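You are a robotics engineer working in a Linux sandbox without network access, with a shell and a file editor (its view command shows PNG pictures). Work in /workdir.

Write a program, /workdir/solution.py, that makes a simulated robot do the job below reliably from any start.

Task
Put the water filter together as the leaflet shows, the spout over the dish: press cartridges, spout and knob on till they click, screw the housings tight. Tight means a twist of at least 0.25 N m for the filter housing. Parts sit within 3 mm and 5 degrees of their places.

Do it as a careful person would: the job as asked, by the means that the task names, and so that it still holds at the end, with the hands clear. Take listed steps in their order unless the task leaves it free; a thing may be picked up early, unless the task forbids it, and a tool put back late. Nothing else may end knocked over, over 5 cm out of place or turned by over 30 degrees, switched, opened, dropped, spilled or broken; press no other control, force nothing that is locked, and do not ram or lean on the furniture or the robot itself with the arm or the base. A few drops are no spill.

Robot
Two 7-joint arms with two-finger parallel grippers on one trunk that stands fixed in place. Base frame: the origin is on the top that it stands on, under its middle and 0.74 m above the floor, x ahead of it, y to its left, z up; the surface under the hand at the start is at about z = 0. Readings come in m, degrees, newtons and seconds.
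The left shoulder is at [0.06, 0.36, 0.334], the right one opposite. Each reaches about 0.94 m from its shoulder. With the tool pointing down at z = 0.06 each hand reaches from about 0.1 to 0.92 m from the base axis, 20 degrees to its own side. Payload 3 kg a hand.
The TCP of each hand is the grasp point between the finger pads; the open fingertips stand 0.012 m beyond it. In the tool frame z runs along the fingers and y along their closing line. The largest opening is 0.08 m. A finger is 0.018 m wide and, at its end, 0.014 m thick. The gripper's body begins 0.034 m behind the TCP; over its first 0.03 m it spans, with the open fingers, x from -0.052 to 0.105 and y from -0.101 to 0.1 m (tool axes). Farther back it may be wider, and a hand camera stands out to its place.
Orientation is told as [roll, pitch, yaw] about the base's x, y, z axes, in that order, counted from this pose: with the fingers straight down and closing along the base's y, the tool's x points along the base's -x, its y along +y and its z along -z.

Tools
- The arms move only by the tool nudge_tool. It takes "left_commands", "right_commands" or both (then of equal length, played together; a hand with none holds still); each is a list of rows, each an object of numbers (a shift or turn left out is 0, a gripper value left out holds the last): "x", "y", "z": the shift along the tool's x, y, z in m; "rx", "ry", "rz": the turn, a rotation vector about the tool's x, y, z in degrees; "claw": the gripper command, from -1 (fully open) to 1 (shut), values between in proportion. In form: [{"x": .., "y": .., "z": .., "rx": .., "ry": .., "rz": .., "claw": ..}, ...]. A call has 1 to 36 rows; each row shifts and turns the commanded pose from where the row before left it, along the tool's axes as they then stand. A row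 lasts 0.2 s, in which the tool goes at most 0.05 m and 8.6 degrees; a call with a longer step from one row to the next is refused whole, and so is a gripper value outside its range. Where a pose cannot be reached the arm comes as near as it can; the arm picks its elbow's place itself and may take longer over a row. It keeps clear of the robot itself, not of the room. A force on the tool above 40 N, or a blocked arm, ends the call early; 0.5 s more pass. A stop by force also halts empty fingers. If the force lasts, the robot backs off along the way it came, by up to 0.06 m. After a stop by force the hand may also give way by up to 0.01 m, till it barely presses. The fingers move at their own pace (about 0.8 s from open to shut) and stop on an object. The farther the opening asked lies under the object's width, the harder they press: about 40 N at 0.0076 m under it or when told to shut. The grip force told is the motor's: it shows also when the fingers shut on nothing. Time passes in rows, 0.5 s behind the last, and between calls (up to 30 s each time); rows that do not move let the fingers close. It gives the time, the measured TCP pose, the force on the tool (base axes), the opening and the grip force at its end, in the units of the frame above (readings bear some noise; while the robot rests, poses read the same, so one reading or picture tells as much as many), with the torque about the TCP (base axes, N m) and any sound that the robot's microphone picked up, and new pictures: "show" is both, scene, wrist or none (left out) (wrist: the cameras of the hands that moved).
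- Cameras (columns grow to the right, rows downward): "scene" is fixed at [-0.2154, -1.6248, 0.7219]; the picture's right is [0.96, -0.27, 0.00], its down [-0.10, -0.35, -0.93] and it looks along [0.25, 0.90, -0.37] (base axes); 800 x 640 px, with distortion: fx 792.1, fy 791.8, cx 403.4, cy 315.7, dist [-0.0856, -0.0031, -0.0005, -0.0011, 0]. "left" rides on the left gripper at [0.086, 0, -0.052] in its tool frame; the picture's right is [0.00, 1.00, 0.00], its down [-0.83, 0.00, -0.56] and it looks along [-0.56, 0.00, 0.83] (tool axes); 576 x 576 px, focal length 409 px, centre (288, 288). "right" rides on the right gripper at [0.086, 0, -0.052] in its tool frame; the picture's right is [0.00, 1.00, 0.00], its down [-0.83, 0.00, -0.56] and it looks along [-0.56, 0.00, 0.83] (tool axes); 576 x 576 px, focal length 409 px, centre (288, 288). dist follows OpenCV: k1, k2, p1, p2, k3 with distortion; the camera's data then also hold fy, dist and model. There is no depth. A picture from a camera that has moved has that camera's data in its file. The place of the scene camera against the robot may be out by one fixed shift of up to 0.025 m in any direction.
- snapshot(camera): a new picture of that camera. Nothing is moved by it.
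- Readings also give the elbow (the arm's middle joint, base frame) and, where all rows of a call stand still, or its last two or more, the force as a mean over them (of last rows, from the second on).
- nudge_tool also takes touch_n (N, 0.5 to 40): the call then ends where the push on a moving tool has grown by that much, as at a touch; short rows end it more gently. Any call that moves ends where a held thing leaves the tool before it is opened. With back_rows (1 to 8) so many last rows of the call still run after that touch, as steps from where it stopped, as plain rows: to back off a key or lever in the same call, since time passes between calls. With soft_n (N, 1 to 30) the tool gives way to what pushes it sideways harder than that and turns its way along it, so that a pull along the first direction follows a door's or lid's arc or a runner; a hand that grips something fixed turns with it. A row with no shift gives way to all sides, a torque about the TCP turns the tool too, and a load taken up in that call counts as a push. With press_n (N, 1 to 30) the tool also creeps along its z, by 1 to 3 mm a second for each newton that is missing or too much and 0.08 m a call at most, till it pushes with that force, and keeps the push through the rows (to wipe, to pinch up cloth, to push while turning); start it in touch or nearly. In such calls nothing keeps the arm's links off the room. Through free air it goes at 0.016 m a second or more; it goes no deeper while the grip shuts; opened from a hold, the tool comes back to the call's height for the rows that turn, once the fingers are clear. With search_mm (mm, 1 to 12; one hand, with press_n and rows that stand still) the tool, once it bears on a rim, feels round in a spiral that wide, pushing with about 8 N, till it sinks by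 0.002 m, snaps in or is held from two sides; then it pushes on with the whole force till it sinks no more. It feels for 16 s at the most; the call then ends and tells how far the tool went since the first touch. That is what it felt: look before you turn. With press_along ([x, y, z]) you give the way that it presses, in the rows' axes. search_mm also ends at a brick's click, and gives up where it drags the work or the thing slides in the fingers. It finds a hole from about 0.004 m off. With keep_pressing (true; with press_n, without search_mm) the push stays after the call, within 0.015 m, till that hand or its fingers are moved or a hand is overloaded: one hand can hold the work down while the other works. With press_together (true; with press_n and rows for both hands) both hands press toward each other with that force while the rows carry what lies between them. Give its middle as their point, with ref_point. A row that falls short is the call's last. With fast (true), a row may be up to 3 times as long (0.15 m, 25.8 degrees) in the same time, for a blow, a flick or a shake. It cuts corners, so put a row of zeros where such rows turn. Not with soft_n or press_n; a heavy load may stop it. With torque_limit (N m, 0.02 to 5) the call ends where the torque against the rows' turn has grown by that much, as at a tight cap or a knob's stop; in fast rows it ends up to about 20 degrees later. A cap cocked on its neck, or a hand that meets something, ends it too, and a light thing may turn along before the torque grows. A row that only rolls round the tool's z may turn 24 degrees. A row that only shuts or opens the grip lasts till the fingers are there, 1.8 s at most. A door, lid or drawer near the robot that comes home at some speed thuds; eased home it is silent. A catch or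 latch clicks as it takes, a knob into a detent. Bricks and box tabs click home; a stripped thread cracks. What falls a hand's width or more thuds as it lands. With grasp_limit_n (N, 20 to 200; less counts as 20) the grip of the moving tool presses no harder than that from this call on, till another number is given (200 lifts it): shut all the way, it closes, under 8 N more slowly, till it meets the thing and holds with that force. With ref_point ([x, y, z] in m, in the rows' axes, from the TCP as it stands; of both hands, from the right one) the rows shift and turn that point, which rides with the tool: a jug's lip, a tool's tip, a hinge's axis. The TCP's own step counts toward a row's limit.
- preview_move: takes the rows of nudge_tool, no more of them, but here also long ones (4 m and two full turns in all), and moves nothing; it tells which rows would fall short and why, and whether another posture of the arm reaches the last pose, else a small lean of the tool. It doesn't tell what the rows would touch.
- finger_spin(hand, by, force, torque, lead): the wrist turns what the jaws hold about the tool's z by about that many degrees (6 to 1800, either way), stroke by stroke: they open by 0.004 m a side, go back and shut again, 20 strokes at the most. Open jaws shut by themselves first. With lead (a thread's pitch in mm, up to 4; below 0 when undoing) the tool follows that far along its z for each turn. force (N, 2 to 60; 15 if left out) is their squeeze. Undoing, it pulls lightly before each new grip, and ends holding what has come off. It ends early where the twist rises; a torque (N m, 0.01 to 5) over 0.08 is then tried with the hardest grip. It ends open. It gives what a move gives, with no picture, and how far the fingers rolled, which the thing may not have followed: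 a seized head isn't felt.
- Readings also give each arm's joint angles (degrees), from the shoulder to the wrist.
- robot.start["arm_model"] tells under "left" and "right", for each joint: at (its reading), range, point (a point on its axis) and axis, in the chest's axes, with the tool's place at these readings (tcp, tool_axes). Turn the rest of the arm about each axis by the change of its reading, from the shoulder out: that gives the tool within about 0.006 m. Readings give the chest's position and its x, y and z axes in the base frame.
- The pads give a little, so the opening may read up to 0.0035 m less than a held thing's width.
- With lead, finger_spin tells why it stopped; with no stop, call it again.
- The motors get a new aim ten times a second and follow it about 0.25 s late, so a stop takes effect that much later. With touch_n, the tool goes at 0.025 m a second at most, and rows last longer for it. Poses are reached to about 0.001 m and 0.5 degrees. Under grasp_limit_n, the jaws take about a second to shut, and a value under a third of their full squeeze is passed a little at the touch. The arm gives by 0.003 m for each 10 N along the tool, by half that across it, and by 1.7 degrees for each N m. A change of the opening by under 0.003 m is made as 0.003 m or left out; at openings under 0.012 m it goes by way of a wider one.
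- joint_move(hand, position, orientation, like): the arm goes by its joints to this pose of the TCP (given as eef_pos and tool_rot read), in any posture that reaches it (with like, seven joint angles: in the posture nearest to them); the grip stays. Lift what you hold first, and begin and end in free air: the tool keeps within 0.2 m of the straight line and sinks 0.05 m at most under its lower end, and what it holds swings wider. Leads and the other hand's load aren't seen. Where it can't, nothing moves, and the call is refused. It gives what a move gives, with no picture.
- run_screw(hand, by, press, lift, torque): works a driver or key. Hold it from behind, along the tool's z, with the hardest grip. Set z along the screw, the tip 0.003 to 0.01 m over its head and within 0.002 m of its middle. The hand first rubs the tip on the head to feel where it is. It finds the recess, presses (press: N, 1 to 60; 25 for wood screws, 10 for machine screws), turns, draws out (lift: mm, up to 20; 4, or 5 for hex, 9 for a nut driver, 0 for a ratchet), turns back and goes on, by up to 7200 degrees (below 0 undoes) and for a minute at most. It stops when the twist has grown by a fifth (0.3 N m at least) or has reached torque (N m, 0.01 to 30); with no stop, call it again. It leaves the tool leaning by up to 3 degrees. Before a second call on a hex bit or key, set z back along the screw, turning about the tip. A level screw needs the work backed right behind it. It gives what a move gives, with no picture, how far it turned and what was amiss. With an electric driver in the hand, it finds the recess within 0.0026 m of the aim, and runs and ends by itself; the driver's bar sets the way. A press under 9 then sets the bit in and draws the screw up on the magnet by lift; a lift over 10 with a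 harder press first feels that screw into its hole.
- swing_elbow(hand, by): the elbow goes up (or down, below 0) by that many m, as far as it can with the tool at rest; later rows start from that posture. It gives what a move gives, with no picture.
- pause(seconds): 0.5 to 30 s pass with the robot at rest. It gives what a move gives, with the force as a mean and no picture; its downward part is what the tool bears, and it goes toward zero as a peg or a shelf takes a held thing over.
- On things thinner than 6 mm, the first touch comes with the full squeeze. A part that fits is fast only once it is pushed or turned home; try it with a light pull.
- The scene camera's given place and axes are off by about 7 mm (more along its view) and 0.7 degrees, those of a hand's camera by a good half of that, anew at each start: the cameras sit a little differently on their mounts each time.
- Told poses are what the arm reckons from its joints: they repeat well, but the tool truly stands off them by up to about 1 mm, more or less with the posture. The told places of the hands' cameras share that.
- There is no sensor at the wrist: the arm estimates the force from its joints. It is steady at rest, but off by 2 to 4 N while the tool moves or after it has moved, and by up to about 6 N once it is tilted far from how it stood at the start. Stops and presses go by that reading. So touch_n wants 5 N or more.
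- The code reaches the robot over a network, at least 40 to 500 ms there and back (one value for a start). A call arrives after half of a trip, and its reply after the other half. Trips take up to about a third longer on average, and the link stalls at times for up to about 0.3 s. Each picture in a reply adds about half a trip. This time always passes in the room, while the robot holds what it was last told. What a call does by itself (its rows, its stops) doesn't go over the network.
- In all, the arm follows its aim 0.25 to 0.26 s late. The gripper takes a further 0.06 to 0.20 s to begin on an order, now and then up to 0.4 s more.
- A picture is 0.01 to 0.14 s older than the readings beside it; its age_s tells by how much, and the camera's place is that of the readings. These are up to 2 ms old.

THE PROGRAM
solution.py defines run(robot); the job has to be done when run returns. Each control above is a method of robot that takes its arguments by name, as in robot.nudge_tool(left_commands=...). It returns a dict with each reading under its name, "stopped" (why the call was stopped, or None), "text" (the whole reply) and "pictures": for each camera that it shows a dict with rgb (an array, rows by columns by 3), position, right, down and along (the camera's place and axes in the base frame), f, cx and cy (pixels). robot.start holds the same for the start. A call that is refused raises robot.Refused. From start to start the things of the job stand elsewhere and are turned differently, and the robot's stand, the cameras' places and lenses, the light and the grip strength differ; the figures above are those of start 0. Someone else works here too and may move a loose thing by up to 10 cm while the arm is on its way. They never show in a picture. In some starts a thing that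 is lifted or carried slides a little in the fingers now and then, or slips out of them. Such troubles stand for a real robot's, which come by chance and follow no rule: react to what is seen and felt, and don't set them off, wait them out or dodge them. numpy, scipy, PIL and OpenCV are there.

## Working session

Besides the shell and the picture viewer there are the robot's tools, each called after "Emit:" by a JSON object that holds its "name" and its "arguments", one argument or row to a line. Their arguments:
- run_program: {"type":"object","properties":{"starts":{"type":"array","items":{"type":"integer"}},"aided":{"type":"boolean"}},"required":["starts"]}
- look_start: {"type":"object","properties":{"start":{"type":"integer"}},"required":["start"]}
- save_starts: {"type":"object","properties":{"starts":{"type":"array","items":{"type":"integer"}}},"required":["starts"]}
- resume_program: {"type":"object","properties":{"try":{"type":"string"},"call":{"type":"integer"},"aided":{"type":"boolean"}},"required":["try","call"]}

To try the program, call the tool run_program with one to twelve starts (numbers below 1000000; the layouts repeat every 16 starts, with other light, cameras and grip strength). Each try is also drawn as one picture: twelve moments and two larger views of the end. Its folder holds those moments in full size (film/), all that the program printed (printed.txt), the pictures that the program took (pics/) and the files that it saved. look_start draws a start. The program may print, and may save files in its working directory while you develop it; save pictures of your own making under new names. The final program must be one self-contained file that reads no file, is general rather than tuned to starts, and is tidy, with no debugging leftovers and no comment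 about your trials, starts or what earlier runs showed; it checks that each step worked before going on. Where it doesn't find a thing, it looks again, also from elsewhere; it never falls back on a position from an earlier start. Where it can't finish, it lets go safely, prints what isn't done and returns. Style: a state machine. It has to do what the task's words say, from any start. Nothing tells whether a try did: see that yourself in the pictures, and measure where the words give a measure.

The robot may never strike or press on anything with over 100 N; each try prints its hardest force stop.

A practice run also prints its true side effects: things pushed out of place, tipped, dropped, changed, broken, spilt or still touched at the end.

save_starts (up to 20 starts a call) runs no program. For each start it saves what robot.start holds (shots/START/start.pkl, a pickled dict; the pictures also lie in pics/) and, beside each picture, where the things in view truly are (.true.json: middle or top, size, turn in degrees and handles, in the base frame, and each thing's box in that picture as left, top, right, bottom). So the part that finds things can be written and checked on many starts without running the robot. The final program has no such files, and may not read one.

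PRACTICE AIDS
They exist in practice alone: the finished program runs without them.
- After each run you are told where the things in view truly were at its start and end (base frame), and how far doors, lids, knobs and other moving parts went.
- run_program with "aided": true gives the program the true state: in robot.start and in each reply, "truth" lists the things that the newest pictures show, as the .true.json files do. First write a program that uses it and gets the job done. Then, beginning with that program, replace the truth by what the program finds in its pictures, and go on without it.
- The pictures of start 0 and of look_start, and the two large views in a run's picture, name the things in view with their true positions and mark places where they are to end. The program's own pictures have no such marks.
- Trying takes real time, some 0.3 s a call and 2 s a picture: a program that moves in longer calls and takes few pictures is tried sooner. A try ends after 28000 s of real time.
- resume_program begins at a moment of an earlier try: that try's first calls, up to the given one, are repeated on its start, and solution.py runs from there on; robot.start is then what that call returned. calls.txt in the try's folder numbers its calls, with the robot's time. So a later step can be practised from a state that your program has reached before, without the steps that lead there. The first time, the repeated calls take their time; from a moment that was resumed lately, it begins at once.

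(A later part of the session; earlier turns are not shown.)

```bash
cd /workdir && cat src/50_finding.py; cat src/40_vision.py
```

```text
# ---------------------------------------------------------------------------
# Finding things.
# ---------------------------------------------------------------------------
BARE_TABLE, BARE_DECK, KNOWN = range(3)


def brightness(view, hidden):
    """How much brighter each pixel is than the table round it, as a logarithm."""
    grey = view.channel(GREY)
    table = np.where(hidden, np.median(grey[~hidden]) if not hidden.all() else 128, grey)
    small = cv2.resize(np.clip(table, 0, 255).astype(np.uint8), None, fx=0.125, fy=0.125, interpolation=cv2.INTER_AREA)
    window = 2 * int(np.clip(0.012 * view.focal / origin(view.pose)[2], 8, 30)) + 1
    around = cv2.medianBlur(np.pad(small, window, "reflect"), window)[window:-window, window:-window]
    return np.log((grey + 8) / (cv2.resize(around.astype(np.float32), grey.shape[::-1]) + 8))


def cue_map(view, cue, ground):
    """How much each pixel looks like a thing of the given look, from 0 to 1."""
    red, green, blue = np.moveaxis(view.balanced / (view.channel(GREY)[..., None] + 10), -1, 0)
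    tint = np.maximum(np.maximum(red, green), blue) - np.minimum(np.minimum(red, green), blue)
    if cue == "red":
        return ramp(red - np.maximum(green, blue), 0.3, 0.6)
    if cue == "green":
        return ramp(green - np.maximum(red, blue), 0.12, 0.3)
    if cue == "blue":
        return ramp(blue - red, 0.25, 0.45) * ramp(blue - green, 0.05, 0.15)
    if cue == "wood":
        return ramp(green - blue, 0.12, 0.25) * ramp(red - green, 0.6, 0.45) * ramp(red - green, 0, 0.1)
    plain = ramp(tint, 0.4, 0.25)
    if cue == "white":
        bright = ramp(brightness(view, ground != BARE_TABLE), 0.15, 0.35)
        return np.where(ground == BARE_DECK, ramp(red - blue, 0.02, 0.05), bright) * plain
    if cue == "black":
        return ramp(brightness(view, ground != BARE_TABLE), -0.2, -0.5) * plain
    return view.channel(RIPPLE) / 100 * plain


def ground_map(view, solids, base):
    """What each pixel would show with nothing there but the known solids."""
    ground = np.where(view.paint(solids, 3), KNOWN, BARE_TABLE).astype(np.uint8)
    if base is not None:
        marks = [mark.placed(base) for mark in DECK_MARKS] + [solid for solid in solids if solid.high[2] > DECK + 0.001]
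        ground[view.paint([DECK_TOP.placed(base)]) > view.paint(marks, 3)] = BARE_DECK
    ground[view.finger_mask > 0] = KNOWN
    return ground


class Search:
    """Looks for a shape in the pixels that the known solids leave bare."""

    def __init__(self, shape, views, solids, base=None, cell=0.003):
        self.shape, self.views, self.cell = shape, views, cell
        self.grounds = [ground_map(view, solids, base) for view in views]
        self.cues = [cue_map(view, shape.cue, ground).astype(np.float32) for view, ground in zip(views, self.grounds)]
        self.border, self.layers = int(0.36 / cell), {}

    def layer(self, region, height):
        """A map of the level plane at that height: how well the views agree that the shape's look is there."""
        if (region, height) not in self.layers:
            left, right, near, far = region
            size = math.ceil((far - near) / self.cell), math.ceil((right - left) / self.cell)
            plane = np.array([[0, self.cell, left], [self.cell, 0, near], [0, 0, height], [0, 0, 1]])
            total = 0
            for view, cue, ground in zip(self.views, self.cues, self.grounds):
                lens = np.array([[view.focal, 0, view.centre[0]], [0, view.focal, view.centre[1]], [0, 0, 1]])
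                warp = lens @ invert(view.pose)[:3] @ plane
                bare = ground <= (BARE_DECK if height > DECK else BARE_TABLE)
                pair = cv2.warpPerspective(np.dstack([cue * bare, bare]), warp, size,
                                           flags=cv2.INTER_LINEAR | cv2.WARP_INVERSE_MAP)
                rows, columns = np.indices(pair.shape[:2])
                depth = warp[2, 0] * columns + warp[2, 1] * rows + warp[2, 2]
                total = total + pair * (depth > 0.03)[..., None]
            self.layers[region, height] = np.pad(total[..., 0] / (total[..., 1] + 0.1), self.border)
        return self.layers[region, height]

    def peaks(self, region, bed, lie, headings, count):
        inside, outside = self.shape.probes(lie)
        weights = np.repeat(np.float32([1 / len(inside), -1 / len(outside)]), [len(inside), len(outside)])
        points = carry(bed, np.vstack([inside, outside]))
        layers = [self.layer(region, round(z / 0.008) * 0.008) for z in points[:, 2]]
        best = np.full(np.array(layers[0].shape) - 2 * self.border, -1, np.float32)
        best_heading = np.zeros_like(best)
        for heading in headings:
            score = np.zeros_like(best)
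            cells = np.round(carry(turn(2, heading), points)[:, :2] / self.cell).astype(int) + self.border
            for layer, (i, j), weight in zip(layers, cells, weights):
                score += weight * layer[i:i + best.shape[0], j:j + best.shape[1]]
            best_heading[score > best] = heading
            best = np.maximum(best, score)
        for _ in range(count):
            i, j = np.unravel_index(best.argmax(), best.shape)
            place = shift(region[0] + i * self.cell, region[2] + j * self.cell)
            yield float(best[i, j]), place @ turn(2, best_heading[i, j]) @ bed @ lie
            cv2.circle(best, (int(j), int(i)), int(0.025 / self.cell), -1, -1)

    def guesses(self, region, beds, count):
        """The likeliest poses in the region (x from, to, y from, to), so many for each way to lie on each bed."""
        found = [peak for bed in beds for lie in self.shape.lies for peak in self.peaks(region, bed, *lie, count)]
        return [pose for score, pose in sorted(found, key=lambda peak: -peak[0]) if score > 0.25]

    def likeness(self, pose, solids):
        """From 0 to 2: how far the outline runs along edges and parts the shape's look from bare ground."""
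        score = total = 0
        for view, cue, ground in zip(self.views, self.cues, self.grounds):
            _, pixels, normals, creased = visible_outline(view, self.shape, pose, solids)
            scale = view.focal / length(origin(pose) - origin(view.pose))
            edges = find_edges(view, self.shape, pose, solids, max(2.0, 1.5 * self.shape.tolerance * scale))
            parted = sample(cue, pixels - 0.0024 * scale * normals) - sample(cue, pixels + 0.006 * scale * normals)
            bare = ~creased & (sample(ground, pixels) <= BARE_DECK)
            score += (edges.borne(self.shape.tolerance * scale) + parted)[bare].sum()
            total += bare.sum()
        return score / (total + len(self.shape.outline(np.array([0.2, 0.2, 0.3]))[0]) / 2)


def calibrate(views, base, solids):
    """Fits the base's pose and the cameras' errors to the base's edges. Returns the pose and the share borne out."""
    cameras = list({view.camera: None for view in views})
    rough = not all(camera.calibrated for camera in cameras)
    freedom = np.array([0.1, 0.1, 1e-5, 1e-5, 1e-5, 0.3] + ([0.005] * 3 + [0.01] * 3) * len(cameras))
    motion, start = np.zeros(len(freedom)), base
    for k, camera in enumerate(cameras, 1):
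        motion[6 * k:6 * k + 6] = [*origin(camera.error), *turn_between(np.eye(4), camera.error)]
    for reach in (40, 40, 12, 5, 3, 2, 2) if rough else (10, 6, 4, 3, 2, 2):
        matrix = np.diag(1 / freedom ** 2)
        pull, borne, total = -matrix @ motion, 0, 0
        blockers = solids + [solid.placed(base) for solid in BASE.solids]
        for view in views:
            slip = best_slip(view, BASE, base, reach) if reach > 10 else np.zeros(2)
            edges = find_edges(view, BASE, base, blockers, 4 if reach > 10 else reach, slip)
            if len(edges.points) < (110 if reach > 10 else 40):
                continue
            k = cameras.index(view.camera) + 1
            rows = np.zeros((len(edges.points), len(motion)))
            rows[:, :6], rows[:, 6 * k:6 * k + 6] = edges.rows(base), -edges.rows(view.pose)
            weights = edges.weights(reach) / (4 if reach <= 10 else 100)
            matrix += rows.T @ (rows * weights[:, None])
            pull += rows.T @ (edges.offsets * weights)
            borne, total = borne + edges.borne().sum(), total + len(edges.points)
        motion += np.linalg.solve(matrix, pull)
        base = start @ small_motion(motion[:6])
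        for k, camera in enumerate(cameras, 1):
            camera.error = small_motion(motion[6 * k:6 * k + 6])
    for camera in cameras:
        camera.calibrated = True
    return base, borne / max(total, 100)
# ---------------------------------------------------------------------------
# Pictures, and fitting the outlines of known shapes to their edges.
# ---------------------------------------------------------------------------
GREY = (1 / 3, 1 / 3, 1 / 3)
RIPPLE = "ripple"


class Camera:
    """A hand's camera; error is its true pose as seen from its told one."""

    MOUNT = make_pose([0.086, 0, -0.052], np.array([[0, 1, 0], [-0.8264, 0, -0.563], [-0.563, 0, 0.8264]]).T)

    def __init__(self):
        self.error = np.eye(4)
        self.calibrated = False


class View:
    """One picture of a hand's camera."""

    def __init__(self, picture, camera, tool, width):
        axes = np.array([picture["right"], picture["down"], picture["along"]]).T
        self.told = make_pose(picture["position"], Rotation.from_matrix(axes).as_matrix())
        self.camera, self.tool = camera, tool
        self.focal, self.centre = picture["f"], np.array([picture["cx"], picture["cy"]]) - 0.5
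        self.rgb = np.asarray(picture["rgb"], np.uint8)
        self.size = np.array(self.rgb.shape[1::-1])
        self.fingers = [finger.placed(tool) for finger in fingers(width)]
        self.channels, self.masks = {}, {}

    @property
    def pose(self):
        return self.told @ self.camera.error

    def project(self, points):
        local = carry(invert(self.pose), points)
        return local[..., :2] / np.maximum(local[..., 2:], 1e-3) * self.focal + self.centre

    def shows(self, points, solids):
        """Which points lie in the picture with nothing in front of them."""
        pixels, eye = self.project(points), origin(self.pose)
        shown = ((pixels > 3) & (pixels < self.size - 4)).all(-1)
        low, high = np.vstack([points, eye]).min(0), np.vstack([points, eye]).max(0)
        for solid in solids:
            if (solid.low < high).all() and (solid.high > low).all():
                shown &= ~solid.hides(eye, points)
        return shown & (sample(self.finger_mask, pixels) < 0.5)

    def paint(self, solids, margin=0):
        """A mask of the pixels that the solids cover."""
        mask = np.zeros(self.rgb.shape[:2], np.uint8)
        for solid in solids:
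            if (carry(invert(self.pose), solid.corners)[:, 2] > 0.005).any():
                corners = np.clip(self.project(solid.corners), -3e4, 3e4)
                cv2.fillConvexPoly(mask, cv2.convexHull(np.round(corners).astype(np.int32)), 1)
        return cv2.dilate(mask, np.ones((2 * margin + 1,) * 2, np.uint8))

    @property
    def finger_mask(self):
        margin = 15 if self.camera.calibrated else 35
        if margin not in self.masks:
            self.masks[margin] = self.paint(self.fingers, margin)
        return self.masks[margin]

    @cached_property
    def balanced(self):
        """The picture with the colour cast taken out, judged by its nearly grey pixels."""
        rgb = self.rgb.astype(np.float32)
        pixels = rgb[::6, ::6].reshape(-1, 3) + 1
        grey = pixels[(pixels.min(1) > 0.72 * pixels.max(1)) & (pixels.max(1) < 245) & (pixels.min(1) > 25)]
        cast = np.median(grey / grey.mean(1, keepdims=True), 0) if len(grey) > 50 else np.ones(3)
        return cv2.GaussianBlur(rgb / cast.astype(np.float32), (0, 0), 0.7)

    def channel(self, mix):
        if mix not in self.channels:
            self.channels[mix] = self.ripple() if mix is RIPPLE else self.balanced @ np.float32(mix)
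        return self.channels[mix]

    def ripple(self):
        """From 0 on plain ground to 100 where the brightness changes within a few millimetres."""
        grey, scale = np.log(self.channel(GREY) + 15), self.focal / max(origin(self.pose)[2], 0.2)
        change = np.abs(grey - cv2.GaussianBlur(grey, (0, 0), 0.0018 * scale))
        return 100 * ramp(cv2.GaussianBlur(change, (0, 0), 0.0012 * scale), 0.015, 0.06)


def ramp(value, low, high):
    return np.clip((value - low) / (high - low), 0, 1)


def sample(image, pixels):
    return map_coordinates(image, [pixels[..., 1], pixels[..., 0]], order=1, mode="nearest", output=np.float32)


def trace(corners, spacing, closed=True):
    """Points and directions along a polygon."""
    corners = np.asarray(corners, float)
    corners = np.vstack([corners, corners[:1]]) if closed else corners
    sides = np.diff(corners, axis=0)
    ends = np.concatenate([[0], np.cumsum(length(sides))])
    count = max(4, round(ends[-1] / spacing))
    marks = (np.arange(count) + 0.5) * ends[-1] / count
    index = np.searchsorted(ends, marks) - 1
    return corners[index] + unit(sides)[index] * (marks - ends[index])[:, None], unit(sides)[index]


def joined(traces):
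    return tuple(np.vstack(column) for column in zip(*traces))


@dataclass
class Edges:
    """Where the edges of a picture lie against the expected outline."""
    points: np.ndarray
    pulls: np.ndarray
    offsets: np.ndarray
    found: np.ndarray

    def rows(self, frame):
        """How the offsets depend on a small motion of the points, given in the frame's axes."""
        pulls = self.pulls @ frame[:3, :3]
        return np.hstack([pulls, np.cross(carry(invert(frame), self.points), pulls)])

    def weights(self, reach):
        return self.found / (1 + (self.offsets / max(0.6, reach / 4)) ** 2)

    def borne(self, tolerance=0.0):
        """How far an edge bears out each point."""
        return self.found * (np.abs(self.offsets) < max(1.2, tolerance))


def visible_outline(view, shape, pose, solids):
    """The shape's edge points in view, their pixels, their outward normals in the picture, and which are creases."""
    eye = carry(invert(pose), origin(view.pose)[None])[0]
    outline = shape.outline(eye)
    points, directions = joined([outline] + shape.creases(eye))
    points, directions = carry(pose, points), directions @ pose[:3, :3].T
    shown = np.flatnonzero(view.shows(points, solids))
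    points, directions = points[shown], directions[shown]
    pixels = view.project(points)
    normals = unit(view.project(points + 1e-4 * directions) - pixels)[:, ::-1] * [1, -1]
    return points, pixels, normals, shown >= len(outline[0])


def best_slip(view, shape, pose, reach):
    """The shift of the picture that lays the most edges on the shape's outline."""
    _, pixels, normals, _ = visible_outline(view, shape, pose, [])
    smooth = cv2.GaussianBlur(view.channel(GREY), (0, 0), 1.0)
    slopes = np.pad(np.stack(np.gradient(smooth)[::-1], -1), [(reach, reach), (reach, reach), (0, 0)])
    votes = np.zeros((2 * reach + 1,) * 2)
    for (column, row), normal in zip(np.round(pixels).astype(int), normals):
        votes += np.minimum(np.abs(slopes[row:row + len(votes), column:column + len(votes)] @ normal), 12)
    return np.array(np.unravel_index(votes.argmax(), votes.shape))[::-1] - reach


def falls(image, across, along):
    """How the image falls over 2 pixels, along each row of spots across an edge."""
    profiles = sum(sample(image, across + side * along[:, None]) for side in (-1.5, 0, 1.5)) / 3
    return profiles[:, :-4] - profiles[:, 4:]


def outermost(fall, strongest, contrast):
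    """The last clear peak in each row: on a mirroring thing, the stronger ones may be reflections."""
    peaks = (fall > 1.5 * contrast) & (fall > 0.15 * fall.max(1, keepdims=True))
    peaks[:, 1:] &= fall[:, 1:] >= fall[:, :-1]
    return np.where(peaks.any(1), fall.shape[1] - 1 - peaks[:, ::-1].argmax(1), strongest)


def find_edges(view, shape, pose, solids, reach, slip=(0, 0)):
    """Searches across the shape's outline, up to reach pixels to either side."""
    points, pixels, normals, creased = visible_outline(view, shape, pose, solids)
    steps = np.arange(-reach - 1.5, reach + 1.6, 0.5)
    along = normals[:, ::-1] * [1, -1]
    across = pixels[:, None] + slip + normals[:, None] * steps[:, None]
    fall, steps = falls(view.channel(shape.mix), across, along), steps[2:-2]
    fall = fall if shape.signed else np.abs(fall)
    if creased.any():
        grey_fall = falls(view.channel(GREY), across[creased], along[creased])
        fall[creased] = np.maximum(np.abs(fall[creased]), np.abs(grey_fall))
    best = (fall * (1 - 0.4 * (steps / steps[-1]) ** 2)).argmax(1)
    if shape.shiny:
        best = outermost(fall, best, shape.contrast)
    peak = fall[np.arange(len(best)), best]
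    shares = np.maximum(fall - 0.7 * peak[:, None], 0) * (np.abs(steps - steps[best, None]) < 1.6)
    offsets = (shares * steps).sum(1) / (shares.sum(1) + 1e-9) + normals @ slip
    found = np.clip(peak / shape.contrast - 0.5, 0, 1) * (best > 0) * (best < len(steps) - 1)
    pulls = np.stack([((view.project(points + 1e-5 * axis) - pixels) * normals).sum(1) / 1e-5
                      for axis in np.eye(3)], -1)
    return Edges(points, pulls, offsets, found)


def fit(shape, pose, views, solids, freedom, frame=None, search=0.006):
    """Moves the shape onto its edges in the views.

    Freedom tells how far it may shift (m) and turn (rad) along the axes of the frame.
    Returns the pose and the share of the outline in view that is borne out by edges.
    """
    frame = shift(*carry(pose, shape.middle[None])[0]) if frame is None else frame
    motion, stiffness = np.zeros(6), np.diag(1 / np.square(freedom))
    for share in (1, 0.7, 0.5, 0.3, 0.2, 0.1, 0.1):
        now = frame @ small_motion(motion) @ invert(frame) @ pose
        matrix, pull, borne, total = stiffness.copy(), -stiffness @ motion, 0, 0
        for view in views:
            scale = view.focal / length(origin(now) - origin(view.pose))
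            reach = max(2.0, max(share * search, 1.5 * shape.tolerance) * scale)
            edges = find_edges(view, shape, now, solids, reach)
            rows, weights = edges.rows(frame), edges.weights(reach) / 4
            matrix += rows.T @ (rows * weights[:, None])
            pull += rows.T @ (edges.offsets * weights)
            borne += edges.borne(shape.tolerance * scale).sum()
            total += len(edges.points)
        motion += np.linalg.solve(matrix, pull)
    return frame @ small_motion(motion) @ invert(frame) @ pose, borne / max(total, 20)
```

```bash
cd /workdir && python3 dev/rv.py 060_start256 21 23 24 25 && cat dev/lib.py dev/evalvis.py; grep -n "TRUNK\|def from_column" -A6 src/45_shapes.py src/30_solids.py src/20_kinematics.py | head -60
```

```text
import sys,glob,os
sys.path.insert(0,'/workdir/dev')
from data import *
for f in sorted(glob.glob('/workdir/src/*.py')): exec(compile(open(f).read().replace('        part.put(found)\n','        self.debug=[(best,found)]; part.put(found)\n'),f,'exec'))
def tool_of(st,h): return make_pose(st[h+'_eef_pos'],Rotation.from_euler('xyz',st[h+'_tool_rot'],degrees=True).as_matrix())@TOOL_DOWN
def views_of(shots,cams=None):
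    cams=cams or {'left':Camera(),'right':Camera()}; out=[]
    for sh in shots:
        h,p=next(iter(sh['pictures'].items())); v=View(p,cams[h],tool_of(sh['state'],h),sh['state'][h+'_width']); v.hand=h; out.append(v)
    return out,cams
def crop(v,c,half,scale,pts=(),cols=((0,0,255),(0,255,255),(0,255,0),(255,0,255))):
    u=v.project(np.array([c],float))[0]; M=np.array([[-scale,0,(u[0]+half)*scale],[0,-scale,(u[1]+half)*scale]])
    im=cv2.warpAffine(v.rgb[...,::-1].copy(),M,(int(2*half*scale),)*2,flags=cv2.INTER_CUBIC)
    for P,col in zip(pts,cols):
        if len(P):
            for q in v.project(P)@M[:,:2].T+M[:,2]:
                if np.abs(q).max()<1e4: cv2.circle(im,tuple(np.round(q*16).astype(int)),10,col,-1,cv2.LINE_AA,4)
    return im
def tile(ims,cols,out='/workdir/v/a.png'):
    H=max(a.shape[0] for a in ims);W=max(a.shape[1] for a in ims); o=np.zeros((H*((len(ims)+cols-1)//cols),W*cols,3),np.uint8)
    for i,a in enumerate(ims):
        if a.ndim==2: a=cv2.cvtColor(np.clip(a*255,0,255).astype(np.uint8),cv2.COLOR_GRAY2BGR)
        o[i//cols*H:i//cols*H+a.shape[0],i%cols*W:i%cols*W+a.shape[1]]=a
    cv2.imwrite(out,o)
def calibrated(s):
    import pickle
    cal=pickle.load(open('/workdir/dev/cal.pkl','rb'))
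    shots,start,truth=survey(s); views,cams=views_of(shots)
    for h in cams: cams[h].error=cal[s][1][h]; cams[h].calibrated=True
    return views,cal[s][0],truth,start,shots
def wire(v,solids,im=None,col=(0,255,255)):
    im=v.rgb[...,::-1].copy() if im is None else im
    for s in solids:
        if (carry(invert(v.pose),s.corners)[:,2]>0.01).all():
            cv2.polylines(im,[cv2.convexHull(np.round(v.project(s.corners)).astype(np.int32))],True,col,1,cv2.LINE_AA)
    return im
import sys; sys.path.insert(0,'/workdir/dev')
from lib import *
import time,pickle
NAME={'housing':'filter housing','white cartridge':'sediment cartridge','black cartridge':'carbon cartridge','green cartridge':'mineral cartridge','dish':'drip dish','knob':'tap knob'}
out={}
for s in map(int,sys.argv[1:]):
    views,B,truth,start,shots=calibrated(s)
    t0=time.time(); W=World(); W.base.put(B); W.search(views); t1=time.time()
    line_=[]
    for th in W.things[1:]:
        n=th.shape.name
        if th.pose is None: line_.append(f'{n} LOST'); continue
        pose,sup=W.settle(th,th.pose,views); th.put(pose)
        T=[t for t in truth if t['name']==NAME.get(n,n)]
        e=min((th.middle-np.array(t['centre']) for t in T),key=length)*1000
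        ev=W.orient(th,views) if th in W.parts else 1
        line_.append(f"{n[:2]} {length(e[:2]):.1f}"+(f"/{e[2]:.0f}" if abs(e[2])>0.9 else '')+f" {sup*100:.0f}"+(f' e{ev:.1f}' if ev!=1 else ''))
    line_=[l for l in line_ if not (l.startswith('se ') and float(l.split()[1].split('/')[0])<2.5 and '/' not in l)]
    print(s,'%.0fs'%(t1-t0),'|'.join(line_),flush=True)
    pickle.dump([th.pose for th in W.things],open(f'/workdir/dev/world{s}.pkl','wb'))
src/30_solids.py:88:def from_column(points):
src/30_solids.py-89-    """The level way from the nearer arm's column to the points."""
src/30_solids.py-90-    return points * [1, 1, 0] - [COLUMN_X, 0, 0] - np.copysign([0, COLUMN_Y, 0], points)
src/30_solids.py-91-
src/30_solids.py-92-
src/30_solids.py-93-COLUMN_X, COLUMN_Y = 0.06, 0.36
src/30_solids.py-94-TABLE = box((-1, 2), (-2, 2), (-1, 0))
src/30_solids.py:95:TRUNK = [post(0, 0, 0, 0.04, 0.054), box((-0.11, 0.035), (-0.035, 0.035), (0.03, 0.125)),
src/30_solids.py-96-         rod((-0.02, 0, 0.1), (-0.18, 0, 0.8), 0.04), *arm_column(COLUMN_X, COLUMN_Y), *arm_column(COLUMN_X, -COLUMN_Y)]
```

View /workdir/v/a.png

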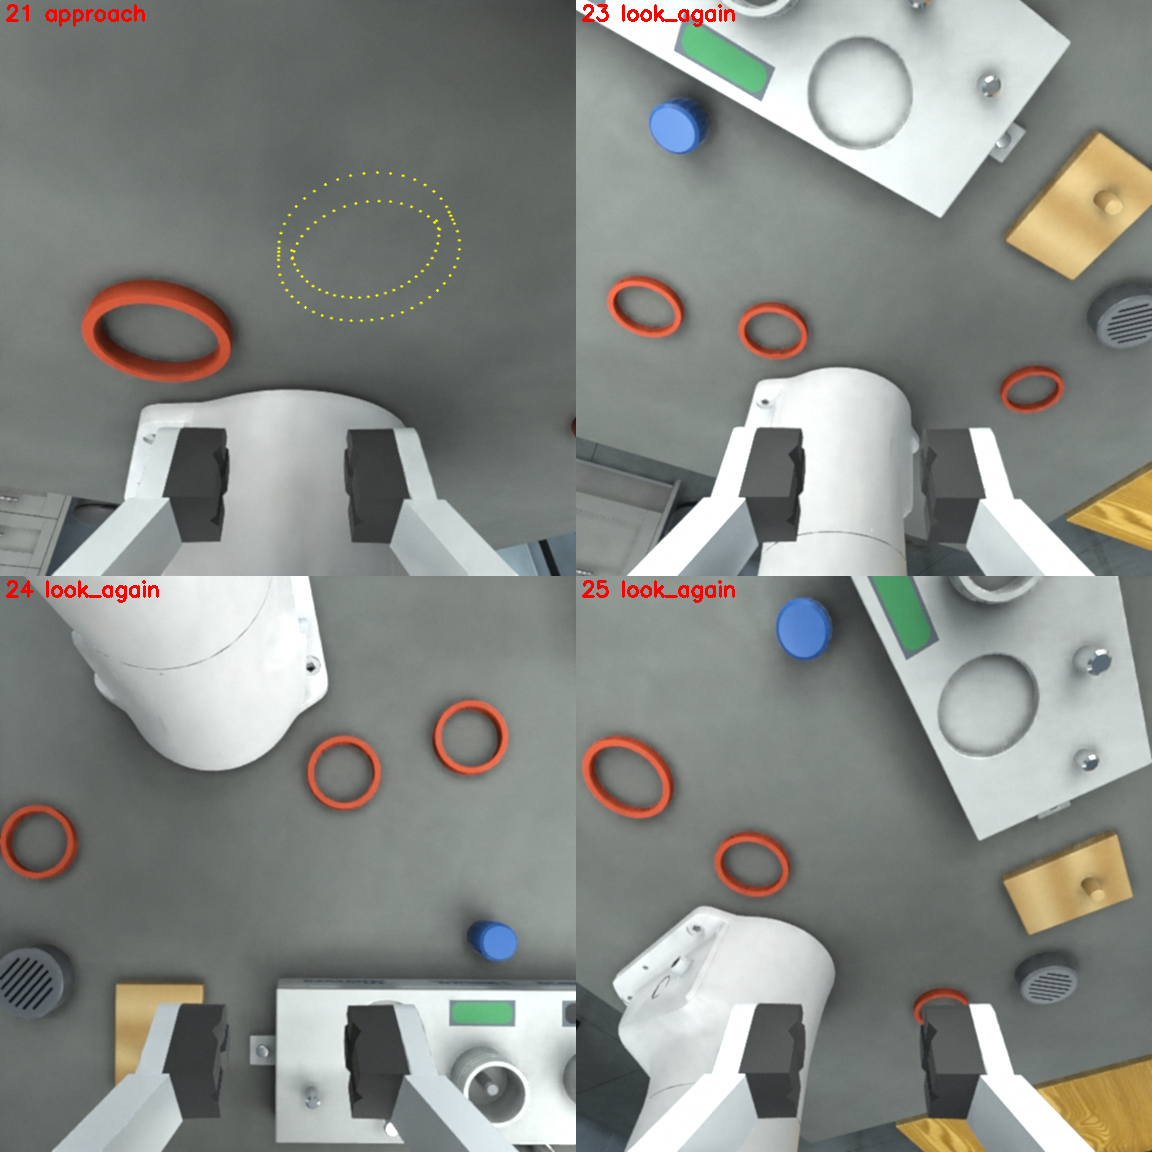

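```bash
cd /workdir && ls && wc -l src/*.py
```

```text
__pycache__
dev
keep
log.txt
pics
runs
shots
solution.py
src
start0
v
    12 src/00_head.py
    96 src/10_geometry.py
    89 src/20_kinematics.py
    96 src/30_solids.py
   212 src/40_vision.py
   214 src/45_shapes.py
   145 src/50_finding.py
   435 src/55_world.py
   153 src/60_arm.py
   148 src/62_routes.py
    88 src/64_grips.py
   478 src/66_planning.py
   442 src/70_job.py
  2608 total
```

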